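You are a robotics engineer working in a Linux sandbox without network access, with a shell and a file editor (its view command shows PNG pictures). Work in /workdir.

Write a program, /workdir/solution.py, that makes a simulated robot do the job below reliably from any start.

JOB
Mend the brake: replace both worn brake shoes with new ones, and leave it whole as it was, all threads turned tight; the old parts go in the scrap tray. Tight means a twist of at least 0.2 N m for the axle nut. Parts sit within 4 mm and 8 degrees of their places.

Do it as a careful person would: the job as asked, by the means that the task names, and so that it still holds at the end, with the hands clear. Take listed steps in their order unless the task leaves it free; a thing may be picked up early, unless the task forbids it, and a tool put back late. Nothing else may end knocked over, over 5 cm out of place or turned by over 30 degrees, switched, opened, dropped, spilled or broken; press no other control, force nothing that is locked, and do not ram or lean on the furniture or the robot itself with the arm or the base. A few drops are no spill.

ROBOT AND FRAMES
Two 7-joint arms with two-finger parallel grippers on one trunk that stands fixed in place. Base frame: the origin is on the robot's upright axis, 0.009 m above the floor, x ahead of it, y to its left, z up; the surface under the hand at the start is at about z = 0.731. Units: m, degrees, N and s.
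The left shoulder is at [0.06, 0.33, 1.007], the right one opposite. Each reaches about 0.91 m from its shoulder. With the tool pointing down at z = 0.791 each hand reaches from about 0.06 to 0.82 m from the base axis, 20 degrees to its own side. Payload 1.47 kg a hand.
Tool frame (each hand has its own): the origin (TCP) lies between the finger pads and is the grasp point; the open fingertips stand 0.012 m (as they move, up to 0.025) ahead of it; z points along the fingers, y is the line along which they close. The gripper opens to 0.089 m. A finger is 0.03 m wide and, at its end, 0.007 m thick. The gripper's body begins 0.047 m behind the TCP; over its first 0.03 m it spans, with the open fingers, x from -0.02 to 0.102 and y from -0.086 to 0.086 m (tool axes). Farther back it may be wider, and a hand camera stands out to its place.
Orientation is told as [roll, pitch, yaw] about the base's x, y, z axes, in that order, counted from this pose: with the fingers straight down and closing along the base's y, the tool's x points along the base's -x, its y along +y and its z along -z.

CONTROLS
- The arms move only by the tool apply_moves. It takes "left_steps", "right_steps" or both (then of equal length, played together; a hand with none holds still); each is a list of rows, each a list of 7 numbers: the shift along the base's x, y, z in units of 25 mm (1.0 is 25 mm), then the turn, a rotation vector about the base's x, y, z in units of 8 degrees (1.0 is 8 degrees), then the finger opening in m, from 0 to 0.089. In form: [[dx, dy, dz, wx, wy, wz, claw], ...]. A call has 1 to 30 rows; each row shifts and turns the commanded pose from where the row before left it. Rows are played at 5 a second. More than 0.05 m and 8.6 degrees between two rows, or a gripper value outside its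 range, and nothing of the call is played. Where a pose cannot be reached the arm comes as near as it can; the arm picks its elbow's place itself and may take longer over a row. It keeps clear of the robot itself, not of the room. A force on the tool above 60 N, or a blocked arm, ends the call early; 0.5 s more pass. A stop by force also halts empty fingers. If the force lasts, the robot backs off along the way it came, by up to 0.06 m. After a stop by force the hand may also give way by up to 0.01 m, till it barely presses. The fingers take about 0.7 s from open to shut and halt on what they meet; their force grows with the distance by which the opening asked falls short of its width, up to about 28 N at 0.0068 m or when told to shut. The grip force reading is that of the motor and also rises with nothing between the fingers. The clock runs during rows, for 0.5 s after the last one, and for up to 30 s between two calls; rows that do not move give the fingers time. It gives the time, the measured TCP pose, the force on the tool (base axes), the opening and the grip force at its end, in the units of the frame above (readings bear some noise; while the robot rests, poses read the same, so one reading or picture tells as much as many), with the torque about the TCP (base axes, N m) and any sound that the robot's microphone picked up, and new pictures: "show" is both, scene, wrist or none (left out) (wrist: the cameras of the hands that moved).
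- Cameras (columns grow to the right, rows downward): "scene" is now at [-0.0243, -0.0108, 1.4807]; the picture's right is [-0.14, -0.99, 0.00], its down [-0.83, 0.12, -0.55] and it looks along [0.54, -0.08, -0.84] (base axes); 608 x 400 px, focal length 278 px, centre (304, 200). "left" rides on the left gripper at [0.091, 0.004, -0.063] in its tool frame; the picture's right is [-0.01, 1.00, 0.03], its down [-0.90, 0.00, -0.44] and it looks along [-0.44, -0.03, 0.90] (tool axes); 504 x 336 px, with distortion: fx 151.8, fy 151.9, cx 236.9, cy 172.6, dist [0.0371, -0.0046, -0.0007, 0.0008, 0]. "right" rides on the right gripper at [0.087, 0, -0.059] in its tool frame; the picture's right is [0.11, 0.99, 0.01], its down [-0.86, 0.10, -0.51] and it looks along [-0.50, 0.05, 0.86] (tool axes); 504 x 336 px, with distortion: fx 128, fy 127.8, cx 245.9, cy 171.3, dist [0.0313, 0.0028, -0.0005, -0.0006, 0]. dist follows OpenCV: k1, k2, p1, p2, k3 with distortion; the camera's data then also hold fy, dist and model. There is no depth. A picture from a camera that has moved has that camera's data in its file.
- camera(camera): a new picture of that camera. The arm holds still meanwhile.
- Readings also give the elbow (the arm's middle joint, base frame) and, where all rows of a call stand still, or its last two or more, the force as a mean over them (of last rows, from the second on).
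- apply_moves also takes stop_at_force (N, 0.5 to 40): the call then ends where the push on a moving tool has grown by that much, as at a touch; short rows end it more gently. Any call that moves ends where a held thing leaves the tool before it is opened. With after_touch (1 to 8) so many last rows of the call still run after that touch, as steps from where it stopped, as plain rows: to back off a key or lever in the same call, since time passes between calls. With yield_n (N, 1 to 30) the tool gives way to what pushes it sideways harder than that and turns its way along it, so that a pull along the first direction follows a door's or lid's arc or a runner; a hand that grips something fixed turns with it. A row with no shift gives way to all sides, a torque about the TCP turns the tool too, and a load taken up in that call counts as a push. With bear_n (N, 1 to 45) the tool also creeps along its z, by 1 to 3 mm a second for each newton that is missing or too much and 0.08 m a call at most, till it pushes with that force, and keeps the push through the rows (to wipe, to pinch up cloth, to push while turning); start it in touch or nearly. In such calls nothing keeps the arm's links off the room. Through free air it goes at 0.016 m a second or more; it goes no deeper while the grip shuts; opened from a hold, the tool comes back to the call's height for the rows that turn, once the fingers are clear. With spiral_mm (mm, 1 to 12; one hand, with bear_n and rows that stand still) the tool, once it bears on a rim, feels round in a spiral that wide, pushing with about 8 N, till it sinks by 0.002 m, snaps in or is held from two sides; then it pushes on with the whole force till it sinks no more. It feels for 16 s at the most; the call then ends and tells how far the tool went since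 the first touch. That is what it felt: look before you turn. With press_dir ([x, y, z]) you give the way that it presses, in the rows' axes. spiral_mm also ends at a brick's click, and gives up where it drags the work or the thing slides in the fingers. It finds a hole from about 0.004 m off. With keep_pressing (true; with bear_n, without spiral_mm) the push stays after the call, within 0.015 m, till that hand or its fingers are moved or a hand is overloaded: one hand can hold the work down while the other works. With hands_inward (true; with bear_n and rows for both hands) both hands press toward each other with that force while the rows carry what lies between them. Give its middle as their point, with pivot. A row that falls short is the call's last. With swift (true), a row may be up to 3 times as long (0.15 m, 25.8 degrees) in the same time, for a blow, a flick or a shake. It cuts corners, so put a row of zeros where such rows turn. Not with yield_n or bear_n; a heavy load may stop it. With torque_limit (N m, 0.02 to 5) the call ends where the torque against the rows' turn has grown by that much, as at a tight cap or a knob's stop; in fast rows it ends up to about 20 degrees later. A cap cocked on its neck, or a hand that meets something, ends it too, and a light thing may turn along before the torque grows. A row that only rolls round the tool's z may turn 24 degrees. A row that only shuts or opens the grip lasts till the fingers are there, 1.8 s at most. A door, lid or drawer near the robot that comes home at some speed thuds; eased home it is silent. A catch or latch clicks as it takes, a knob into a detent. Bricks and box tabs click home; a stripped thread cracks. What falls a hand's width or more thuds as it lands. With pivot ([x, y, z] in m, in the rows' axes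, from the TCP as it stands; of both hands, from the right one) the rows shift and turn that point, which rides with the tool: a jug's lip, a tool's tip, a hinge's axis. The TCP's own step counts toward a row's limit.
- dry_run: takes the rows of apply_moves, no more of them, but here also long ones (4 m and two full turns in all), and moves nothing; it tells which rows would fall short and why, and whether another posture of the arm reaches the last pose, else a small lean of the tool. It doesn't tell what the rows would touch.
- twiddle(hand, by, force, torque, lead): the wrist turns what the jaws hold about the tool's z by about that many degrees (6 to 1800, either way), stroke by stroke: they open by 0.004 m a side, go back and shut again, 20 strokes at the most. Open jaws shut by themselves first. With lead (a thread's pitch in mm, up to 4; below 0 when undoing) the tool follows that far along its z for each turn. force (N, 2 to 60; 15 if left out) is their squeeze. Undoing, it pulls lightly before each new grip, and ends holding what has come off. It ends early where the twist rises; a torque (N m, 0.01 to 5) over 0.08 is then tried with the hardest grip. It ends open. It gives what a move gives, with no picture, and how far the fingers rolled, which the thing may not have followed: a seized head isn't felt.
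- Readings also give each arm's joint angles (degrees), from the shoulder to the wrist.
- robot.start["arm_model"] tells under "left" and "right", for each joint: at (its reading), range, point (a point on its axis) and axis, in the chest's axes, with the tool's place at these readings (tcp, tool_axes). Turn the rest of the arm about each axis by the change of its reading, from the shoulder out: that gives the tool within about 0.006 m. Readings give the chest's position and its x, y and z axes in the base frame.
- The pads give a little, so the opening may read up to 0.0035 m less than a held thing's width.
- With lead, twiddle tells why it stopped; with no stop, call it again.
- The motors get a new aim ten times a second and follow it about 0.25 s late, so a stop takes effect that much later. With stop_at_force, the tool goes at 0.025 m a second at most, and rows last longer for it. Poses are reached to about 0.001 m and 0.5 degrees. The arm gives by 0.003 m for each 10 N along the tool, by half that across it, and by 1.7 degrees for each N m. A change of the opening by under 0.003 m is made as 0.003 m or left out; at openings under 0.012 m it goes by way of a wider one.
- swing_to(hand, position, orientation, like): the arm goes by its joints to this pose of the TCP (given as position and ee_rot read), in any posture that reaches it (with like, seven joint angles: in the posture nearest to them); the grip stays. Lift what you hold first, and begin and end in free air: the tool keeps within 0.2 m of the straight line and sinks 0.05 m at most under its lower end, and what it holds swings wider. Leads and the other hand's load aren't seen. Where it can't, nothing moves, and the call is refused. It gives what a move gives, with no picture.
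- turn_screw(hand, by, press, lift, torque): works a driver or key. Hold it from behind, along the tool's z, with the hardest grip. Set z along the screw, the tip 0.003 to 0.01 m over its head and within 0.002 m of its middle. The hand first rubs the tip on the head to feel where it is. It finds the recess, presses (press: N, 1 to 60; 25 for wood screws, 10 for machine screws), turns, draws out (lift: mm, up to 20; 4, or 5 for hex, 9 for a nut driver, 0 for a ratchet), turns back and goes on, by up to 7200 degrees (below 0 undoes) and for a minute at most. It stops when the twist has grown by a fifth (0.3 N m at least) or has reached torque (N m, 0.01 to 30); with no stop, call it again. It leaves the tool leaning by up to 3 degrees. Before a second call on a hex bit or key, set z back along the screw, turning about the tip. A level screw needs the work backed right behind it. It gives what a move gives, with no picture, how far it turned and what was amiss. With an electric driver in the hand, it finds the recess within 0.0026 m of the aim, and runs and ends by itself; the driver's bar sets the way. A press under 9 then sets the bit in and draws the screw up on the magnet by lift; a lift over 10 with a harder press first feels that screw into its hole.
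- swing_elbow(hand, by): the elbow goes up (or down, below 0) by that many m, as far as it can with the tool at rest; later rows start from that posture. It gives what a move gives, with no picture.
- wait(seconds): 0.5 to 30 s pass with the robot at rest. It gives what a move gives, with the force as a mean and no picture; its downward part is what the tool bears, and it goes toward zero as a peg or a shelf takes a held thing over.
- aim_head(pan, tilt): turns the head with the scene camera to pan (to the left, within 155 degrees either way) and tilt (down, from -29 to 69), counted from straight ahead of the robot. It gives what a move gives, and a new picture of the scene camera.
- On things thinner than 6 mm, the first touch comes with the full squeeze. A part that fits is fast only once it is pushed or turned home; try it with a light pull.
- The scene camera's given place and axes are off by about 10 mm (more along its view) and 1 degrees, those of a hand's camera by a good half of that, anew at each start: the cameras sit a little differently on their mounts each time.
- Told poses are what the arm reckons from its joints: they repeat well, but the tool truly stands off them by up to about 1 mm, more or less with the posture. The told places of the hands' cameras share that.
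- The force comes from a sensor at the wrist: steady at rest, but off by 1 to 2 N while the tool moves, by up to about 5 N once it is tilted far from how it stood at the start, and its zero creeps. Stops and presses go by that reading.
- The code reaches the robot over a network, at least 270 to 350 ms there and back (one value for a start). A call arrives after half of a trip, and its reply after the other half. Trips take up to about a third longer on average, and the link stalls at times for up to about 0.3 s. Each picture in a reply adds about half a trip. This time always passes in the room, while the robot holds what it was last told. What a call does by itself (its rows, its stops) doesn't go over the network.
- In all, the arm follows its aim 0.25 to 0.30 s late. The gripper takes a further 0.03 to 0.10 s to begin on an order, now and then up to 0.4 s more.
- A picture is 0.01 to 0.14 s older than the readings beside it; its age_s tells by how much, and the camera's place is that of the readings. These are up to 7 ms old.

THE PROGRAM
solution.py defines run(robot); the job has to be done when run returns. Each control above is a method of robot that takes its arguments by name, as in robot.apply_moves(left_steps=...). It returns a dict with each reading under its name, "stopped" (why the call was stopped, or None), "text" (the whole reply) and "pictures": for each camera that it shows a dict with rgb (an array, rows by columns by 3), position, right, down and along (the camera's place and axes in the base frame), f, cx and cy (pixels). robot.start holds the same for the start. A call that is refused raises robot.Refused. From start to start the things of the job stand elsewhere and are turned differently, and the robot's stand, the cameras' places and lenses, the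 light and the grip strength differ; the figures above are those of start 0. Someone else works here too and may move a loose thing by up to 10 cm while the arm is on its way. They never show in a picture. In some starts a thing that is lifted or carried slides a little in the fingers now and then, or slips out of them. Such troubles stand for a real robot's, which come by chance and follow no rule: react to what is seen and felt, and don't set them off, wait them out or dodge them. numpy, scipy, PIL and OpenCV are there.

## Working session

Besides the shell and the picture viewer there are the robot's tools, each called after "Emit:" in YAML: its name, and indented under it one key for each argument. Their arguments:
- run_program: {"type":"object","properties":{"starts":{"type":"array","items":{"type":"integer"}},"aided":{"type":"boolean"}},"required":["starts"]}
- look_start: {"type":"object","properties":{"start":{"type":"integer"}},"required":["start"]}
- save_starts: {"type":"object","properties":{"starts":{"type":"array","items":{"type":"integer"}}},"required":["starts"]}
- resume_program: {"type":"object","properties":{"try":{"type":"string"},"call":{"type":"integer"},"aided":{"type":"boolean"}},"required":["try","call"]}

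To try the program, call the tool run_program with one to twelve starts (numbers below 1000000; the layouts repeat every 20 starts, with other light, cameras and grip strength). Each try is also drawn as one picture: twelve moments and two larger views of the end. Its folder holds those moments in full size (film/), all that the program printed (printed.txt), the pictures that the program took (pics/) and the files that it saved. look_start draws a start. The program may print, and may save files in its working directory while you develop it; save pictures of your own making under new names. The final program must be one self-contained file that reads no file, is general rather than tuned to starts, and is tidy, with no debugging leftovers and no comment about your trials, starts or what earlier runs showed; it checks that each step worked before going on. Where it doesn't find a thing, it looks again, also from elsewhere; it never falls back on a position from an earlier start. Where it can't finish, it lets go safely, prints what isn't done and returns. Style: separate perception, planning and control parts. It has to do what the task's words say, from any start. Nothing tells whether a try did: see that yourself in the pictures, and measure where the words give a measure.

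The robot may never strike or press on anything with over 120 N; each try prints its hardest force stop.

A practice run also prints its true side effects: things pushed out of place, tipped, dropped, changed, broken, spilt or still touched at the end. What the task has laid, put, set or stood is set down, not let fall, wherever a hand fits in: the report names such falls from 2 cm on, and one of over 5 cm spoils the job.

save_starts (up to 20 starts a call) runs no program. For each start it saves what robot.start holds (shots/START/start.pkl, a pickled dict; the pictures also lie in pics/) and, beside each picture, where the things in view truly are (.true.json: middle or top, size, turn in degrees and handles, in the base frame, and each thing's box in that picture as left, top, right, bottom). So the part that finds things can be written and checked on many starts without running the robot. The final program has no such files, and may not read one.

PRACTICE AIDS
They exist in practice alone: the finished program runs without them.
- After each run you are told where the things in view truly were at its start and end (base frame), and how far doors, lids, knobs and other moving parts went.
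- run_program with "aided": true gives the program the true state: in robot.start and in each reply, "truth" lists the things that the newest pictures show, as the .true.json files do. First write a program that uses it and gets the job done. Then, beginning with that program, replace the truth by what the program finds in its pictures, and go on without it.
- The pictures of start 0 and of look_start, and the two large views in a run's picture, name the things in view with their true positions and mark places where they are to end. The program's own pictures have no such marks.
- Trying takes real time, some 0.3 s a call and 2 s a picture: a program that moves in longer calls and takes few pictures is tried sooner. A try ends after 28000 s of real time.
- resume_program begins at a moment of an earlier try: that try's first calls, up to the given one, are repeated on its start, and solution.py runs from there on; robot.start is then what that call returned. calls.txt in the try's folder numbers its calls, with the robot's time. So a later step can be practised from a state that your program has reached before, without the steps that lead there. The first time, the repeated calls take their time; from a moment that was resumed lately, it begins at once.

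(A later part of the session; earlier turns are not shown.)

Emit:
run_program:
  starts: [60,61,62,63,64,65,66,67,68,69,70,71]
  aided: true

```text
start 60: the program ran to its end; ended at 1159 s after 298 calls; force stops 0; side effects: bk worn1 was dropped, not set down; picture: runs/036_start60/film.png
truly, at the start (base frame, m): new brake shoe middle [0.349, -0.26, 0.743], turned -124.0 degrees; new brake shoe middle [0.379, -0.156, 0.743], turned -112.0 degrees; ribbed alloy drum middle [0.483, 0.0, 0.797], turned -92.0 degrees; axle washer middle [0.483, 0.0, 0.83], turned -92.0 degrees; axle nut middle [0.483, 0.0, 0.84], turned 61.0 degrees; scrap top [0.485, 0.204, 0.735], turned -104.0 degrees; scrap tray middle [0.485, 0.204, 0.744], turned -104.0 degrees; cylinder barrel middle [0.336, -0.381, 0.77], turned -101.0 degrees; cylinder head middle [0.513, -0.348, 0.753], turned -82.0 degrees
truly, at the end (base frame, m): new brake shoe middle [0.349, -0.26, 0.743], turned -124.0 degrees; new brake shoe middle [0.379, -0.156, 0.743], turned -112.0 degrees; horseshoe return spring middle [0.341, 0.255, 0.735], turned -92.0 degrees; ribbed alloy drum middle [0.529, -0.191, 0.762], turned -92.0 degrees; axle washer middle [0.321, -0.046, 0.733], turned -92.0 degrees; axle nut middle [0.324, 0.053, 0.736], turned 61.0 degrees; worn brake shoe middle [0.482, -0.031, 0.776], turned -92.0 degrees; worn brake shoe middle [0.68, 0.08, 0.763], turned -75.0 degrees; scrap top [0.485, 0.204, 0.735], turned -104.0 degrees; head washer middle [0.333, -0.493, 0.762], turned -92.0 degrees; head washer middle [0.332, -0.541, 0.762], turned -92.0 degrees; cylinder barrel middle [0.336, -0.381, 0.77], turned -101.0 degrees; head washer middle [0.33, -0.589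, 0.762], turned -92.0 degrees; spark plug middle [0.38, -0.59, 0.773], turned -92.0 degrees; reed valve middle [0.378, -0.686, 0.753], turned -92.0 degrees; cylinder head middle [0.513, -0.348, 0.753], turned -82.0 degrees
[172 588s] SETBACK the worn left shoe has shifted in the fingers
[174 595s] SETBACK the worn left shoe slipped out of the fingers
Stopped: the worn left shoe is nowhere to be seen. Not done: scrap the left shoe; scrap th

start 61: the program ran to its end; ended at 1319 s after 409 calls; force stops 0; side effects: none; picture: runs/036_start61/film.png
truly, at the start (base frame, m): new brake shoe middle [0.562, -0.285, 0.756], turned -84.0 degrees; new brake shoe middle [0.393, -0.12, 0.756], turned -82.0 degrees; ribbed alloy drum middle [0.508, -0.027, 0.81], turned -95.0 degrees; axle washer middle [0.508, -0.027, 0.844], turned -95.0 degrees; axle nut middle [0.508, -0.027, 0.854], turned 36.0 degrees; scrap top [0.519, 0.182, 0.748], turned -109.0 degrees; cylinder barrel middle [0.379, -0.347, 0.784], turned -92.0 degrees; scrap tray middle [0.519, 0.182, 0.759], turned -109.0 degrees; cylinder head middle [0.504, -0.462, 0.766], turned -115.0 degrees; dowel pin middle [0.376, -0.513, 0.768], turned -95.0 degrees
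truly, at the end (base frame, m): ribbed alloy drum middle [0.508, -0.027, 0.81], turned -95.0 degrees; axle washer middle [0.508, -0.026, 0.844], turned -65.0 degrees; axle nut middle [0.508, -0.027, 0.852], turned 112.0 degrees; worn brake shoe middle [0.506, 0.133, 0.76], turned 74.0 degrees; worn brake shoe middle [0.533, 0.22, 0.76], turned 67.0 degrees; scrap top [0.519, 0.182, 0.748], turned -109.0 degrees; head washer middle [0.326, -0.509, 0.776], turned -95.0 degrees; head washer middle [0.321, -0.557, 0.776], turned -95.0 degrees; head washer middle [0.317, -0.604, 0.776], turned -95.0 degrees; spark plug middle [0.367, -0.609, 0.787], turned -95.0 degrees; cylinder barrel middle [0.379, -0.347, 0.784], turned -92.0 degrees; cylinder head middle [0.504, -0.462, 0.766], turned -115.0 degrees; reed valve middle [0.358, -0.705, 0.766], turned -95.0 degrees
[219 651s] SETBACK the new right shoe is not where it was
The brake

start 62: the program ran to its end; ended at 1453 s after 430 calls; force stops 0; side effects: none; picture: runs/036_start62/film.png
truly, at the start (base frame, m): new brake shoe middle [0.482, -0.306, 0.752], turned -54.0 degrees; new brake shoe middle [0.454, -0.206, 0.752], turned -88.0 degrees; ribbed alloy drum middle [0.433, -0.068, 0.805], turned -90.0 degrees; axle washer middle [0.433, -0.068, 0.838], turned -90.0 degrees; axle nut middle [0.433, -0.068, 0.848], turned -51.0 degrees; scrap top [0.424, 0.139, 0.744], turned -98.0 degrees; scrap tray middle [0.424, 0.139, 0.754], turned -98.0 degrees; cylinder barrel middle [0.285, -0.468, 0.78], turned -78.0 degrees; brake leaflet middle [0.69, -0.141, 0.864], turned -100.0 degrees; cylinder head middle [0.54, -0.471, 0.762], turned -67.0 degrees; dowel pin middle [0.347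, -0.565, 0.764], turned -90.0 degrees; head washer middle [0.297, -0.565, 0.772], turned -90.0 degrees
truly, at the end (base frame, m): ribbed alloy drum middle [0.432, -0.067, 0.805], turned -90.0 degrees; axle washer middle [0.433, -0.068, 0.838], turned -60.0 degrees; axle nut middle [0.433, -0.068, 0.846], turned -136.0 degrees; worn brake shoe middle [0.417, 0.091, 0.756], turned -103.0 degrees; worn brake shoe middle [0.433, 0.189, 0.756], turned 87.0 degrees; scrap top [0.424, 0.139, 0.744], turned -98.0 degrees; cylinder barrel middle [0.285, -0.468, 0.78], turned -78.0 degrees; head washer middle [0.297, -0.565, 0.772], turned -90.0 degrees; head washer middle [0.297, -0.613, 0.772], turned -90.0 degrees; head washer middle [0.297, -0.661, 0.772], turned -90.0 degrees; spark plug middle [0.347, -0.661, 0.783], turned -90.0 degrees; cylinder head middle [0.54, -0.471, 0.762], turned -67.0 degrees; reed valve middle [0.347, -0.757, 0.762], turned -90.0 degrees
[222 722s] SETBACK the new right shoe is not where it was
The brake

start 63: the program ran to its end; ended at 1364 s after 424 calls; force stops 0; side effects: none; picture: runs/036_start63/film.png
truly, at the start (base frame, m): new brake shoe middle [0.406, -0.155, 0.759], turned -119.0 degrees; new brake shoe middle [0.471, -0.047, 0.759], turned -70.0 degrees; ribbed alloy drum middle [0.546, 0.099, 0.812], turned -89.0 degrees; axle washer middle [0.546, 0.099, 0.845], turned -89.0 degrees; axle nut middle [0.546, 0.099, 0.854], turned 44.0 degrees; scrap top [0.52, 0.312, 0.751], turned -100.0 degrees; scrap tray middle [0.52, 0.312, 0.761], turned -100.0 degrees; cylinder barrel middle [0.446, -0.278, 0.788], turned -64.0 degrees
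truly, at the end (base frame, m): ribbed alloy drum middle [0.546, 0.099, 0.812], turned -89.0 degrees; axle washer middle [0.546, 0.099, 0.845], turned 0.0 degrees; axle nut middle [0.546, 0.099, 0.852], turned 88.0 degrees; worn brake shoe middle [0.522, 0.261, 0.763], turned 78.0 degrees; worn brake shoe middle [0.526, 0.351, 0.763], turned 88.0 degrees; scrap top [0.52, 0.312, 0.751], turned -100.0 degrees; head washer middle [0.416, -0.496, 0.779], turned -89.0 degrees; head washer middle [0.415, -0.448, 0.779], turned -89.0 degrees; head washer middle [0.415, -0.4, 0.779], turned -89.0 degrees; spark plug middle [0.466, -0.495, 0.79], turned -89.0 degrees; dowel pin middle [0.465, -0.447, 0.771], turned -89.0 degrees; dowel pin middle [0.465, -0.399, 0.771], turned -89.0 degrees; reed valve middle [0.467, -0.591, 0.769], turned -89.0 degrees; cylinder barrel middle [0.446, -0.278, 0.788], turned -64.0 degrees; scrap tray middle [0.52, 0.312, 0.761], turned -100.0 degrees
[75 343s] SETBACK the axle nut slipped out of the fingers
The brake

start 64: the program ran to its end; ended at 1274 s after 412 calls; force stops 0; side effects: none; picture: runs/036_start64/film.png
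truly, at the start (base frame, m): new brake shoe middle [0.457, -0.209, 0.752], turned 76.0 degrees; new brake shoe middle [0.603, -0.105, 0.752], turned -65.0 degrees; ribbed alloy drum middle [0.576, 0.042, 0.807], turned -94.0 degrees; axle washer middle [0.576, 0.042, 0.84], turned -94.0 degrees; axle nut middle [0.576, 0.042, 0.852], turned -80.0 degrees; scrap top [0.587, 0.24, 0.745], turned -91.0 degrees; cylinder barrel middle [0.454, -0.336, 0.783], turned -94.0 degrees; scrap tray middle [0.587, 0.24, 0.756], turned -91.0 degrees; head washer middle [0.406, -0.445, 0.772], turned -94.0 degrees
truly, at the end (base frame, m): ribbed alloy drum middle [0.576, 0.042, 0.807], turned -94.0 degrees; axle washer middle [0.576, 0.042, 0.84], turned -64.0 degrees; axle nut middle [0.576, 0.042, 0.848], turned -179.0 degrees; worn brake shoe middle [0.59, 0.291, 0.757], turned 88.0 degrees; worn brake shoe middle [0.585, 0.191, 0.757], turned 82.0 degrees; scrap top [0.587, 0.24, 0.745], turned -91.0 degrees; head washer middle [0.402, -0.492, 0.772], turned -94.0 degrees; head washer middle [0.399, -0.54, 0.772], turned -94.0 degrees; head washer middle [0.406, -0.445, 0.772], turned -94.0 degrees; spark plug middle [0.449, -0.544, 0.783], turned -94.0 degrees; dowel pin middle [0.455, -0.448, 0.765], turned -94.0 degrees; cylinder barrel middle [0.454, -0.336, 0.783], turned -94.0 degrees; reed valve middle [0.442, -0.64, 0.763], turned -94.0 degrees
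The brake

start 65: the program ran to its end; ended at 1574 s after 500 calls; force stops 0; side effects: none; picture: runs/036_start65/film.png
truly, at the start (base frame, m): new brake shoe middle [0.481, -0.27, 0.745], turned 139.0 degrees; new brake shoe middle [0.462, -0.156, 0.745], turned -95.0 degrees; ribbed alloy drum middle [0.48, -0.046, 0.796], turned -99.0 degrees; axle washer middle [0.48, -0.046, 0.827], turned -99.0 degrees; axle nut middle [0.48, -0.046, 0.836], turned -124.0 degrees; scrap top [0.498, 0.154, 0.737], turned -107.0 degrees; cylinder barrel middle [0.358, -0.43, 0.772], turned -64.0 degrees; cylinder head middle [0.502, -0.444, 0.756], turned -85.0 degrees; scrap tray middle [0.498, 0.154, 0.747], turned -107.0 degrees; dowel pin middle [0.321, -0.524, 0.758], turned -99.0 degrees; head washer middle [0.271, -0.517, 0.765], turned -99.0 degrees; dowel pin middle [0.313, -0.572, 0.758], turned -99.0 degrees; head washer middle [0.264, -0.564, 0.765], turned -99.0 degrees
truly, at the end (base frame, m): ribbed alloy drum middle [0.48, -0.046, 0.796], turned -98.0 degrees; axle washer middle [0.48, -0.046, 0.827], turned -69.0 degrees; axle nut middle [0.48, -0.046, 0.835], turned 99.0 degrees; worn brake shoe middle [0.483, 0.107, 0.749], turned -113.0 degrees; worn brake shoe middle [0.512, 0.203, 0.749], turned 81.0 degrees; scrap top [0.498, 0.154, 0.737], turned -107.0 degrees; head washer middle [0.271, -0.517, 0.765], turned -99.0 degrees; cylinder barrel middle [0.358, -0.43, 0.772], turned -64.0 degrees; head washer middle [0.264, -0.564, 0.765], turned -99.0 degrees; spark plug middle [0.306, -0.619, 0.776], turned -99.0 degrees; head washer middle [0.257, -0.612, 0.765], turned -99.0 degrees; cylinder head middle [0.502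, -0.444, 0.756], turned -85.0 degrees; reed valve middle [0.292, -0.714, 0.756], turned -99.0 degrees
[383 1120s] SETBACK the axle nut does not run down its thread till it is tight
The brake

start 66: the program ran to its end; ended at 1207 s after 395 calls; force stops 0; side effects: none; picture: runs/036_start66/film.png
truly, at the start (base frame, m): new brake shoe middle [0.547, -0.081, 0.761], turned 25.0 degrees; new brake shoe middle [0.429, 0.016, 0.761], turned -70.0 degrees; ribbed alloy drum middle [0.498, 0.147, 0.814], turned -79.0 degrees; axle washer middle [0.498, 0.147, 0.846], turned -79.0 degrees; axle nut middle [0.498, 0.147, 0.856], turned 37.0 degrees; scrap top [0.468, 0.346, 0.753], turned -94.0 degrees; scrap tray middle [0.468, 0.346, 0.763], turned -94.0 degrees; cylinder barrel middle [0.472, -0.208, 0.788], turned -62.0 degrees
truly, at the end (base frame, m): ribbed alloy drum middle [0.498, 0.147, 0.814], turned -77.0 degrees; axle washer middle [0.498, 0.148, 0.846], turned -77.0 degrees; axle nut middle [0.498, 0.147, 0.854], turned -104.0 degrees; worn brake shoe middle [0.47, 0.396, 0.765], turned -93.0 degrees; worn brake shoe middle [0.465, 0.296, 0.765], turned 84.0 degrees; scrap top [0.468, 0.346, 0.753], turned -94.0 degrees; head washer middle [0.481, -0.461, 0.781], turned -79.0 degrees; head washer middle [0.472, -0.414, 0.781], turned -79.0 degrees; head washer middle [0.462, -0.367, 0.781], turned -79.0 degrees; spark plug middle [0.53, -0.451, 0.792], turned -79.0 degrees; dowel pin middle [0.521, -0.404, 0.773], turned -79.0 degrees; scrap tray middle [0.468, 0.346, 0.763], turned -94.0 degrees; dowel pin middle [0.511, -0.357, 0.773], turned -79.0 degrees; reed valve middle [0.549, -0.545, 0.771], turned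 -79.0 degrees
The brake

start 67: the program ran to its end; ended at 1451 s after 486 calls; force stops 0; side effects: none; picture: runs/036_start67/film.png
truly, at the start (base frame, m): new brake shoe middle [0.592, -0.2, 0.743], turned -106.0 degrees; new brake shoe middle [0.467, -0.095, 0.743], turned -89.0 degrees; ribbed alloy drum middle [0.564, 0.056, 0.796], turned -103.0 degrees; axle washer middle [0.564, 0.056, 0.829], turned -103.0 degrees; axle nut middle [0.564, 0.056, 0.84], turned 119.0 degrees; scrap top [0.586, 0.255, 0.735], turned -91.0 degrees; cylinder barrel middle [0.372, -0.247, 0.769], turned -56.0 degrees; scrap tray middle [0.586, 0.255, 0.746], turned -91.0 degrees; head washer middle [0.323, -0.4, 0.763], turned -103.0 degrees
truly, at the end (base frame, m): ribbed alloy drum middle [0.564, 0.056, 0.796], turned -102.0 degrees; axle washer middle [0.564, 0.056, 0.829], turned -73.0 degrees; axle nut middle [0.564, 0.056, 0.837], turned 127.0 degrees; worn brake shoe middle [0.588, 0.297, 0.747], turned 93.0 degrees; worn brake shoe middle [0.584, 0.217, 0.747], turned 90.0 degrees; scrap top [0.586, 0.255, 0.735], turned -91.0 degrees; head washer middle [0.302, -0.493, 0.763], turned -103.0 degrees; spark plug middle [0.351, -0.504, 0.774], turned -103.0 degrees; head washer middle [0.312, -0.446, 0.763], turned -103.0 degrees; head washer middle [0.323, -0.4, 0.763], turned -103.0 degrees; reed valve middle [0.33, -0.598, 0.753], turned -103.0 degrees; cylinder barrel middle [0.372, -0.247, 0.769], turned -56.0 degrees; cylinder head middle [0.536, -0.383, 0.753], turned -97.0 degrees
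[257 713s] SETBACK the new left shoe slipped out of the fingers
The brake

start 68: the program ran to its end; ended at 1452 s after 532 calls; force stops 0; side effects: bk nut on the floor; picture: runs/036_start68/film.png
truly, at the start (base frame, m): new brake shoe middle [0.641, -0.199, 0.756], turned -83.0 degrees; new brake shoe middle [0.659, -0.059, 0.756], turned -93.0 degrees; ribbed alloy drum middle [0.655, 0.073, 0.81], turned -75.0 degrees; axle washer middle [0.655, 0.073, 0.844], turned -75.0 degrees; axle nut middle [0.655, 0.073, 0.855], turned -110.0 degrees; scrap top [0.612, 0.273, 0.748], turned -63.0 degrees; scrap tray middle [0.612, 0.273, 0.757], turned -63.0 degrees
truly, at the end (base frame, m): ribbed alloy drum middle [0.655, 0.073, 0.81], turned -75.0 degrees; axle washer middle [0.655, 0.073, 0.844], turned -45.0 degrees; worn brake shoe middle [0.594, 0.309, 0.76], turned 121.0 degrees; worn brake shoe middle [0.628, 0.235, 0.76], turned 121.0 degrees; scrap top [0.612, 0.273, 0.748], turned -63.0 degrees
[404 1117s] SETBACK the axle nut does not run down its thread till it is tight
Stopped: the axle nut is nowhere to be seen. Not done: fit and tighten the nut; see that b

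start 69: the program ran to its end; ended at 1252 s after 408 calls; force stops 0; side effects: none; picture: runs/036_start69/film.png
truly, at the start (base frame, m): new brake shoe middle [0.532, -0.266, 0.748], turned 76.0 degrees; new brake shoe middle [0.31, -0.119, 0.748], turned -65.0 degrees; ribbed alloy drum middle [0.401, -0.002, 0.8], turned -91.0 degrees; axle washer middle [0.401, -0.002, 0.833], turned -91.0 degrees; axle nut middle [0.401, -0.002, 0.842], turned 44.0 degrees; scrap top [0.396, 0.218, 0.741], turned -91.0 degrees; scrap tray middle [0.396, 0.218, 0.75], turned -91.0 degrees; cylinder barrel middle [0.275, -0.378, 0.777], turned -71.0 degrees; cylinder head middle [0.512, -0.424, 0.759], turned -66.0 degrees; brake leaflet middle [0.683, 0.045, 0.864], turned -81.0 degrees
truly, at the end (base frame, m): ribbed alloy drum middle [0.402, -0.002, 0.8], turned -91.0 degrees; axle washer middle [0.401, -0.001, 0.833], turned -60.0 degrees; axle nut middle [0.401, -0.002, 0.84], turned -115.0 degrees; worn brake shoe middle [0.395, 0.168, 0.752], turned -88.0 degrees; worn brake shoe middle [0.396, 0.268, 0.752], turned 87.0 degrees; scrap top [0.396, 0.218, 0.741], turned -91.0 degrees; head washer middle [0.26, -0.497, 0.769], turned -91.0 degrees; head washer middle [0.259, -0.545, 0.769], turned -91.0 degrees; cylinder barrel middle [0.275, -0.378, 0.777], turned -71.0 degrees; spark plug middle [0.309, -0.594, 0.78], turned -91.0 degrees; head washer middle [0.259, -0.593, 0.769], turned -91.0 degrees; reed valve middle [0.308, -0.69, 0.759], turned -91.0 degrees; cylinder head middle [0.512, -0.424, 0.759], turned -66.0 degrees
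truly, parts that move: light switch rocker turns from -7 (shut) to 7 (open) degrees: 7 at the start, 7 to 7 on the way, 7 at the end
The brake

start 70: the program ran to its end; ended at 1349 s after 442 calls; force stops 0; side effects: none; picture: runs/036_start70/film.png
truly, at the start (base frame, m): new brake shoe middle [0.676, -0.208, 0.742], turned 10.0 degrees; new brake shoe middle [0.585, -0.107, 0.742], turned -64.0 degrees; ribbed alloy drum middle [0.609, 0.016, 0.796], turned -75.0 degrees; axle washer middle [0.609, 0.016, 0.829], turned -75.0 degrees; axle nut middle [0.609, 0.016, 0.84], turned -84.0 degrees; scrap top [0.568, 0.218, 0.735], turned -73.0 degrees; cylinder barrel middle [0.581, -0.359, 0.77], turned -108.0 degrees; scrap tray middle [0.568, 0.218, 0.745], turned -73.0 degrees
truly, at the end (base frame, m): ribbed alloy drum middle [0.609, 0.016, 0.796], turned -75.0 degrees; axle washer middle [0.609, 0.016, 0.829], turned -48.0 degrees; axle nut middle [0.609, 0.016, 0.837], turned 152.0 degrees; worn brake shoe middle [0.554, 0.266, 0.747], turned -72.0 degrees; worn brake shoe middle [0.585, 0.17, 0.747], turned -78.0 degrees; scrap top [0.568, 0.218, 0.735], turned -73.0 degrees
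The brake

start 71: the program ran to its end; ended at 1466 s after 461 calls; force stops 0; side effects: none; picture: runs/036_start71/film.png
truly, at the start (base frame, m): new brake shoe middle [0.514, -0.4, 0.761], turned 108.0 degrees; new brake shoe middle [0.441, -0.276, 0.761], turned -74.0 degrees; ribbed alloy drum middle [0.512, -0.137, 0.815], turned -102.0 degrees; axle washer middle [0.512, -0.137, 0.848], turned -102.0 degrees; axle nut middle [0.512, -0.137, 0.858], turned -146.0 degrees; scrap top [0.567, 0.062, 0.753], turned -103.0 degrees; cylinder head middle [0.535, -0.517, 0.771], turned -55.0 degrees; cylinder barrel middle [0.309, -0.497, 0.788], turned -117.0 degrees; dowel pin middle [0.326, -0.606, 0.773], turned -102.0 degrees; dowel pin middle [0.316, -0.653, 0.773], turned -102.0 degrees; head washer middle [0.267, -0.643, 0.78], turned -102.0 degrees
truly, at the end (base frame, m): ribbed alloy drum middle [0.512, -0.137, 0.815], turned -102.0 degrees; axle washer middle [0.513, -0.138, 0.848], turned -72.0 degrees; axle nut middle [0.512, -0.137, 0.856], turned -144.0 degrees; worn brake shoe middle [0.561, 0.013, 0.765], turned 80.0 degrees; worn brake shoe middle [0.578, 0.112, 0.765], turned 76.0 degrees; scrap top [0.567, 0.062, 0.753], turned -103.0 degrees; cylinder barrel middle [0.309, -0.497, 0.788], turned -117.0 degrees; head washer middle [0.277, -0.596, 0.78], turned -102.0 degrees; head washer middle [0.267, -0.643, 0.78], turned -102.0 degrees; head washer middle [0.257, -0.69, 0.78], turned -102.0 degrees; spark plug middle [0.306, -0.7, 0.792], turned -102.0 degrees; cylinder head middle [0.535, -0.517, 0.771], turned -55.0 degrees; reed valve middle [0.287, -0.794, 0.771], turned -102.0 degrees
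[225 708s] SETBACK the new right shoe is not where it was
The brake
```

```bash
cd /workdir; echo ==60; sed -n '/^\[14[0-9]/,/^\[20[0-9]/p' runs/036_start60/trace.txt | grep -v missing | cut -c1-200; grep -E "^(16[7-9]|17[0-8]) " runs/036_start60/moves.txt | sed 's/|.*z of:/|/' | cut -c1-230
```

```text
==60
[140 526s]    apply_moves r STOP touch [348.5 255.4 758.4] [0.6, 0.5, 0.4] 0.058 
[141 528s]    apply_moves r STOP touch [347.8 254.7 758.4] [0.5, 0.3, 0.7] 0.058 
[141 528s] feel set_down return spring short 1.3 (0.0s)
[144 531s] confirm return spring True ag [0.55, 0.56] moved [-0.7  0.1  0.1] [-0.   0.  -0.2] err [-1.   0.2 -0.3] yaw -92/-92.0 tilt 7/7 (0.3s)
[144 531s] scrapping == worn left shoe left cost 2.1 STOPOVER [493.   72.1 809.6] (0.5s)
[152 549s] confirm worn left shoe True ag [0.41, 0.43] moved [0.4 0.5 0. ] [-0.   0.  -0.4] err [1.2 0.2 0.3] yaw -92/88.0 tilt 0/180 (0.4s)
[154 554s] confirm worn left shoe True ag [0.47, 0.49] moved [ 0.8 -0.6 -0. ] [-0.   0.  -0.7] err [ 2.  -0.4  0.3] yaw -93/88.0 tilt 0/180 (0.4s)
[162 568s] confirm worn left shoe True ag [0.47, 0.47] moved [1.6 0.5 0. ] [-0.   0.  -1.7] err [ 0.9 -0.6  0.3] yaw -110/71.0 tilt 0/180 (0.3s)
[162 568s] scrapping == worn left shoe left cost 0.8  [503.5 267.3 775.8] (0.7s)
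[165 573s] confirm worn left shoe True ag [0.42, 0.47] moved [ 0.6 -0.   0. ] [-0.   0.  -1.1] err [ 1.5 -0.6  0.3] yaw -111/71.0 tilt 0/180 (0.4s)
[167 578s] confirm worn left shoe True ag [0.41, 0.47] moved [-0.2 -0.3 -0. ] [-0.   0.   0.8] err [ 1.3 -0.9  0.3] yaw -111/71.0 tilt 0/180 (0.5s)
[172 588s] SETBACK the worn left shoe has shifted in the fingers
[172 588s] PRINT Trying again: the worn left shoe has shifted in the fingers.
[172 588s] parking == worn left shoe left cost 3.2  [381.6  69.2 771.8] (0.7s)
[174 595s]    apply_moves l STOP the held thing left the tool [468.9  66.8 903.7] [0.1, 0.3, 1.1] 0.0 
[174 595s] SETBACK the worn left shoe slipped out of the fingers
[174 595s] PRINT Trying again: the worn left shoe slipped out of the fingers.
[187 616s] locate worn left shoe False ag [0.41, 0.44] moved [0. 0. 0.] [0. 0. 0.] err [-29.4  76.1  98.4] yaw -127/-92.0 tilt 0/0 (40.4s)
[197 666s] locate worn left shoe False ag [0.25, 0.26] moved [0. 0. 0.] [0. 0. 0.] err [-29.4  76.1  98.4] yaw -127/-92.0 tilt 0/0 (39.7s)
[207 715s] locate worn left shoe False ag [0.33, 0.36] moved [0. 0. 0.] [0. 0. 0.] err [-29.4  76.1  98.4] yaw -127/-92.0 tilt 0/0 (39.6s)
168 pick_up/move/_play apply_moves l rows 1 aim [502.9  69.6 833.9] pos [503.   69.9 833.2] rot [0.2, 0.0, 159.2] J [ 31  18  -1 117   0  45   9] F [0.7, 0.4, 0.5] w 0.0171 | [220.0, -200.0]
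169 feel/move/_play apply_moves l rows 10 aim [502.9  69.6 805.9] pos [503.4  69.5 805.2] rot [0.1, 0.0, 159.2] J [ 31  21   0 118   0  41   9] F [0.3, 0.3, 0.5] w 0.0171 | [220.0, -200.0]
170 pick_up/move/_play apply_moves l rows 1 aim [502.9  69.6 806.6] pos [503.3  69.5 806.3] rot [0.1, 0.0, 159.2] J [ 31  21   0 118   0  41   9] F [0.5, 0.3, 0.5] w 0.0171 | [220.0, -200.0]
171 take/grip/_play apply_moves l rows 2 aim [502.9  69.6 806.6] pos [503.1  69.3 806. ] rot [0.2, 0.0, 159.2] J [ 31  21   0 118   0  41   9] F [0.0, -0.5, 0.5] w 0.0084 | [220.0, -200.0]
172 feel/move/_play apply_moves l rows 8 aim [502.9  69.6 842.6] pos [502.9  69.  842.1] rot [0.1, 0.0, 159.2] J [ 31  17   0 117   0  46   9] F [0.6, 0.5, -0.3] w 0.0067 | [220.0, -200.0]
173 feel/move/_play apply_moves l rows 1 aim [502.9  69.  842.5] pos [503.   70.4 842.7] rot [0.1, 0.0, 159.2] J [ 31  17   0 117   0  46   9] F [0.7, 0.5, -0.2] w 0.0067 | [220.0, -200.0]
174 bring/move/_play apply_moves l rows 26 aim [381.6  69.2 812.7] pos [468.9  66.8 903.7] rot [-0.1, 0.2, 142.9] J [ 31   7   2 119   0  53  -4] F [0.1, 0.3, 1.1] w 0.0 | [170.0, -180.0] stopped in row 8 (left hand): the held thi
175 release/grip/_play apply_moves l rows 2 aim [468.9  66.8 903.7] pos [469.2  66.8 903.6] rot [-0.1, 0.2, 143.0] J [ 31   7   2 119   0  53  -4] F [0.6, 0.3, 0.6] w 0.0168 | [170.0, -180.0]
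176 release/move/_play apply_moves l rows 4 aim [468.8  66.8 933.7] pos [468.7  67.  933.6] rot [-0.1, 0.2, 143.0] J [ 31   5   2 117   0  58  -4] F [0.7, 0.1, 0.5] w 0.0168 | [170.0, -180.0]
177 send/travel/swing swing_to l rows 0 aim [452.7  44.8 900.5] pos [452.9  44.6 900.4] rot [0.0, 0.1, 4.1] J [  32    7    4  120   -1   53 -140] F [1.0, 0.4, 0.7] w 0.0168 | 
178 look_from/grip/_play apply_moves l rows 2 aim [452.7  44.8 900.5] pos [452.9  44.6 900.5] rot [0.0, 0.1, 4.1] J [  32    7    4  120   -1   53 -139] F [0.9, 0.4, 0.8] w 0.0888 | [30.0, -320.0]
```

```bash
cd /workdir; echo ==68; sed -n '/fitting == washer/,/locate/p' runs/036_start68/trace.txt | grep -v missing | cut -c1-200;  echo ==65; sed -n '/fitting == axle nut/,$p' runs/036_start65/trace.txt | grep -v missing | cut -c1-200
```

```text
==68
[364 995s] fitting == washer left cost 0.0  [654.6  72.9 866.9] (0.5s)
[368 1001s] confirm washer True ag [0.67, 0.67] moved [-0.5 -0.2 -0. ] [0. 0. 0.] err [-1.1  1.2 -0.4] yaw -75/-75.0 tilt 0/0 (0.1s)
[370 1007s] confirm washer True ag [0.34, 0.34] moved [0.5 0.  0. ] [ 0.  -0.  -0.1] err [-0.6  1.2 -0.4] yaw -75/-75.0 tilt 0/0 (0.2s)
[379 1030s] follow washer None ag [0.47, 0.47] moved [-0.1 -0.1 -0.6] [0.6 0.6 0. ] err [-1.   0.1  1.1] yaw -45/-45.0 tilt 1/0 (0.4s)
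[379 1030s] sight_stand [-0.7  1.3  0. ] (0.1s)
[381 1037s] feel insert washer short -4.0 (0.0s)
[384 1040s] confirm washer True ag [0.35, 0.35] moved [ 0.5 -0.  -0. ] [0.  0.  0.1] err [-0.9  0.3 -0.5] yaw -45/-45.0 tilt 0/0 (0.2s)
[384 1040s] fitting == axle nut left cost 0.0  [653.6  73.4 873.8] (0.4s)
[388 1046s] confirm axle nut True ag [0.53, 0.55] moved [ 0.4 -0.6 -0. ] [-0.  -0.  -0.1] err [-1.2 -0.3 -0.3] yaw -51/68.0 tilt 0/0 (0.1s)
[390 1052s] confirm axle nut True ag [0.62, 0.63] moved [-0.5  0.3  0.1] [0. 0. 0.] err [-1.7 -0.  -0.3] yaw -51/68.0 tilt 0/0 (0.1s)
[398 1072s] follow axle nut None ag [0.54, 0.54] moved [0.3 0.3 0.2] [-0.6  1.  -0.3] err [-1.5 -1.   0.4] yaw -16/104.0 tilt 1/0 (0.6s)
[398 1072s] sight_stand [-0.6 -0.   0. ] (0.1s)
[400 1077s]    apply_moves l STOP touch [652.7  72.5 888.5] [-2.1, -0.5, 0.5] 0.0189 
[401 1078s]    apply_moves l STOP touch [652.4  72.2 887.5] [-1.4, 0.0, 0.5] 0.0189 
[401 1078s] feel insert axle nut short 13.0 (0.0s)
[402 1098s]    twiddle l STOP the grip shut on nothing [653.6  73.5 886.1] [-1.0, 0.4, 0.8] 0.0092 ([-1.0, 0.6, 164.6], [0.05, -0.2, 0.06])
[402 1098s]    SOUND heard: thud, thud
[404 1117s]    twiddle l STOP the twist at the wrist rose to the torque asked for [654.1  73.9 883.4] [-1.4, -0.2, 0.7] 0.0173 ([-0.5, 0.0, 155.9], [0.05, -0.24, 0.01])
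[404 1117s] SETBACK the axle nut does not run down its thread till it is tight
[404 1117s] PRINT Trying again: the axle nut does not run down its thread till it is tight.
[417 1136s] locate axle nut False ag [0.46, 0.48] moved [0. 0. 0.] [0. 0. 0.] err [ 59.1 576.6 856.4] yaw -15/15.0 tilt 0/0 (8.0s)
==65
[349 1034s] fitting == axle nut left cost 0.1  [479.6 -44.1 857.4] (0.3s)
[353 1040s] confirm axle nut True ag [0.46, 0.47] moved [-0.1 -0.4 -0. ] [-0.  -0.   0.8] err [-0.1  0.7 -0. ] yaw -63/-123.0 tilt 0/0 (0.1s)
[355 1046s] confirm axle nut True ag [0.63, 0.64] moved [0.1 0.2 0. ] [0.  0.  0.7] err [ 0.   0.8 -0. ] yaw -62/-123.0 tilt 0/0 (0.2s)
[363 1066s] follow axle nut None ag [0.62, 0.63] moved [-0.5 -0.2  0.1] [-0.2 -0.   0.2] err [-0.4  0.2 -0. ] yaw -99/-159.0 tilt 0/0 (0.6s)
[363 1066s] sight_stand [-0.2  0.8  0. ] (0.1s)
[365 1071s]    apply_moves l STOP touch [479.9 -44.2 870.2] [-1.3, -1.0, 0.4] 0.0176 
[366 1073s]    apply_moves l STOP touch [481.5 -44.3 870.6] [-0.4, -0.2, 0.4] 0.0176 
[367 1074s]    apply_moves l STOP touch [480.7 -43.7 870.7] [-0.2, -0.3, 0.7] 0.0176 
[367 1074s] feel insert axle nut short 14.0 (0.0s)
[368 1095s]    twiddle l STOP the grip shut on nothing [481.  -42.9 867.3] [-0.4, -0.3, 0.3] 0.0 ([0.0, -0.2, 130.8], [0.05, -0.04, -0.02])
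[370 1098s]    twiddle l STOP the jaws are shut, and hold nothing [480.1 -43.9 867.2] [-0.4, -0.2, 0.2] 0.0 ([0.0, -0.2, 130.8], [0.02, -0.08, -0.02])
[372 1102s]    twiddle l STOP the jaws are shut, and hold nothing [479.1 -44.7 867.2] [-0.3, -0.2, 0.2] 0.0 ([0.0, -0.2, 130.8], [0.01, -0.05, -0.03])
[374 1105s]    twiddle l STOP the jaws are shut, and hold nothing [480.2 -43.9 867.2] [-0.2, -0.3, 0.4] 0.0 ([0.0, 0.5, 130.8], [0.05, -0.04, -0.02])
[376 1109s]    twiddle l STOP the jaws are shut, and hold nothing [479.1 -44.3 867.2] [-0.5, -0.2, 0.2] 0.0 ([0.0, -0.2, 130.8], [0.02, -0.08, -0.02])
[378 1112s]    twiddle l STOP the jaws are shut, and hold nothing [479.1 -44.3 867.2] [-0.4, -0.2, 0.2] 0.0 ([0.0, -0.2, 130.8], [0.03, -0.07, -0.02])
[380 1116s]    twiddle l STOP the jaws are shut, and hold nothing [480.2 -43.8 867.3] [-0.2, -0.2, 0.1] 0.0 ([0.0, 0.5, 130.8], [0.02, -0.05, 0.0])
[382 1119s]    twiddle l STOP the jaws are shut, and hold nothing [479.7 -44.  867.5] [-0.3, -0.4, 0.1] 0.0 ([0.0, -0.2, 130.8], [0.04, -0.04, -0.01])
[383 1120s] SETBACK the axle nut does not run down its thread till it is tight
[383 1120s] PRINT Trying again: the axle nut does not run down its thread till it is tight.
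[400 1149s] locate axle nut False ag [0.35, 0.4] moved [0. 0. 0.] [0. 0. 0.] err [146.2 -63.9 105.3] yaw -99/-91.0 tilt 0/90 (12.2s)
[410 1181s] locate axle nut False ag [0.43, 0.48] moved [0. 0. 0.] [0. 0. 0.] err [146.2 -63.9 105.3] yaw -99/-91.0 tilt 0/90 (13.3s)
[420 1213s] locate axle nut True ag [0.59, 0.59] moved [-146.5   64.6 -105.2] [-98.1  -9.2 -73.6] err [-0.3  0.7  0.1] yaw 138/-91.0 tilt 90/90 (7.9s)
[430 1240s] locate axle nut True ag [0.55, 0.55] moved [-0.2  0.5  0.1] [ 113.4 -102.5   92.2] err [-0.5  1.2  0.2] yaw -124/-91.0 tilt 89/90 (8.7s)
[430 1240s] fitting == axle nut right cost 2.4 STOPOVER [ 445.8 -190.   761.3] (1.6s)
[433 1255s] confirm axle nut True ag [0.61, 0.64] moved [-0.1 -0.3  0.1] [0.  0.1 0.1] err [-0.6  1.   0.3] yaw -128/-91.0 tilt 89/90 (0.1s)
[435 1261s] confirm axle nut True ag [0.5, 0.5] moved [-0.3  0.6  0.2] [ 0.3  0.1 -0.1] err [-0.8  1.6  0.5] yaw -141/-91.0 tilt 89/90 (0.2s)
[442 1285s] follow axle nut None ag [0.39, 0.5] moved [0.4 0.3 0.2] [-3.2  2.3  4.4] err [1.8 0.9 0.2] yaw 154/-34.0 tilt 42/43 (0.5s)
[445 1292s]    apply_moves r STOP touch [ 443.6 -192.6  761.7] [1.3, -0.2, 0.1] 0.0104 
[446 1293s]    apply_moves r STOP touch [ 443.6 -192.6  761.7] [1.3, -0.6, 0.6] 0.0104 
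[446 1293s] feel set_down axle nut short 1.1 (0.0s)
[462 1319s] locate axle nut True ag [0.53, 0.53] moved [ 3.3 -2.2 -4.4] [  50.8   -5.5 -117.9] err [ 0.6  0.8 -0. ] yaw 22/-38.0 tilt 0/0 (9.1s)
[462 1319s] fitting == axle nut left cost 0.0  [479.6 -44.1 857.4] (0.3s)
[468 1338s] confirm axle nut True ag [0.5, 0.5] moved [-0.4 -0.1  0. ] [-0.  -0.   0.3] err [ 0.3  0.7 -0. ] yaw 22/-38.0 tilt 0/0 (0.2s)
[470 1345s] confirm axle nut True ag [0.59, 0.6] moved [0.  0.2 0. ] [ 0.  -0.  -0.9] err [0.3 0.9 0. ] yaw 21/-38.0 tilt 0/0 (0.2s)
[478 1365s] follow axle nut None ag [0.62, 0.63] moved [-0.4 -0.3  0.2] [-0.   0.   0.4] err [-0.4  1.  -0.4] yaw 82/22.0 tilt 0/0 (0.6s)
[478 1365s] sight_stand [-0.1  0.6  0. ] (0.1s)
[480 1370s]    apply_moves l STOP touch [479.8 -44.7 868.2] [-2.7, -1.9, 0.5] 0.0176 
[481 1372s]    apply_moves l STOP touch [479.8 -44.7 868.1] [-2.7, -2.1, 0.6] 0.0176 
[481 1372s] feel insert axle nut short 11.5 (0.0s)
[482 1411s]    twiddle l STOP  [479.7 -44.9 866. ] [-0.5, -0.2, -0.1] 0.028 ([-0.1, 0.2, 110.8], [0.03, -0.1, -0.01])
[484 1451s]    twiddle l STOP  [479.9 -45.  862.5] [-0.4, -0.3, -0.1] 0.028 ([-0.2, -0.6, 110.8], [0.04, -0.07, -0.02])
[486 1491s]    twiddle l STOP  [479.8 -45.3 860.6] [-0.7, -0.2, -0.1] 0.028 ([0.0, -0.2, 110.4], [0.02, -0.1, -0.02])
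[488 1532s]    twiddle l STOP  [479.7 -44.9 857.4] [-0.4, -0.2, -0.1] 0.028 ([-0.2, -0.1, 110.1], [0.03, -0.08, -0.01])
[490 1559s]    twiddle l STOP the twist at the wrist rose to the torque asked for [480.2 -44.1 856.1] [-0.7, -0.3, -0.1] 0.0272 ([0.2, -0.1, 66.5], [0.04, -0.11, -0.01])
[492 1562s] tighten 0.37 (0.0s)
[495 1565s] confirm axle nut True ag [0.57, 0.59] moved [ 0.3 -1.  -0. ] [-0.   0.   1.5] err [-0.   0.8 -0.1] yaw 36/99.0 tilt 0/0 (0.2s)
[499 1571s] PRINT The brake has its new shoes and is closed tight; the worn shoes lie in the scrap tray.
```

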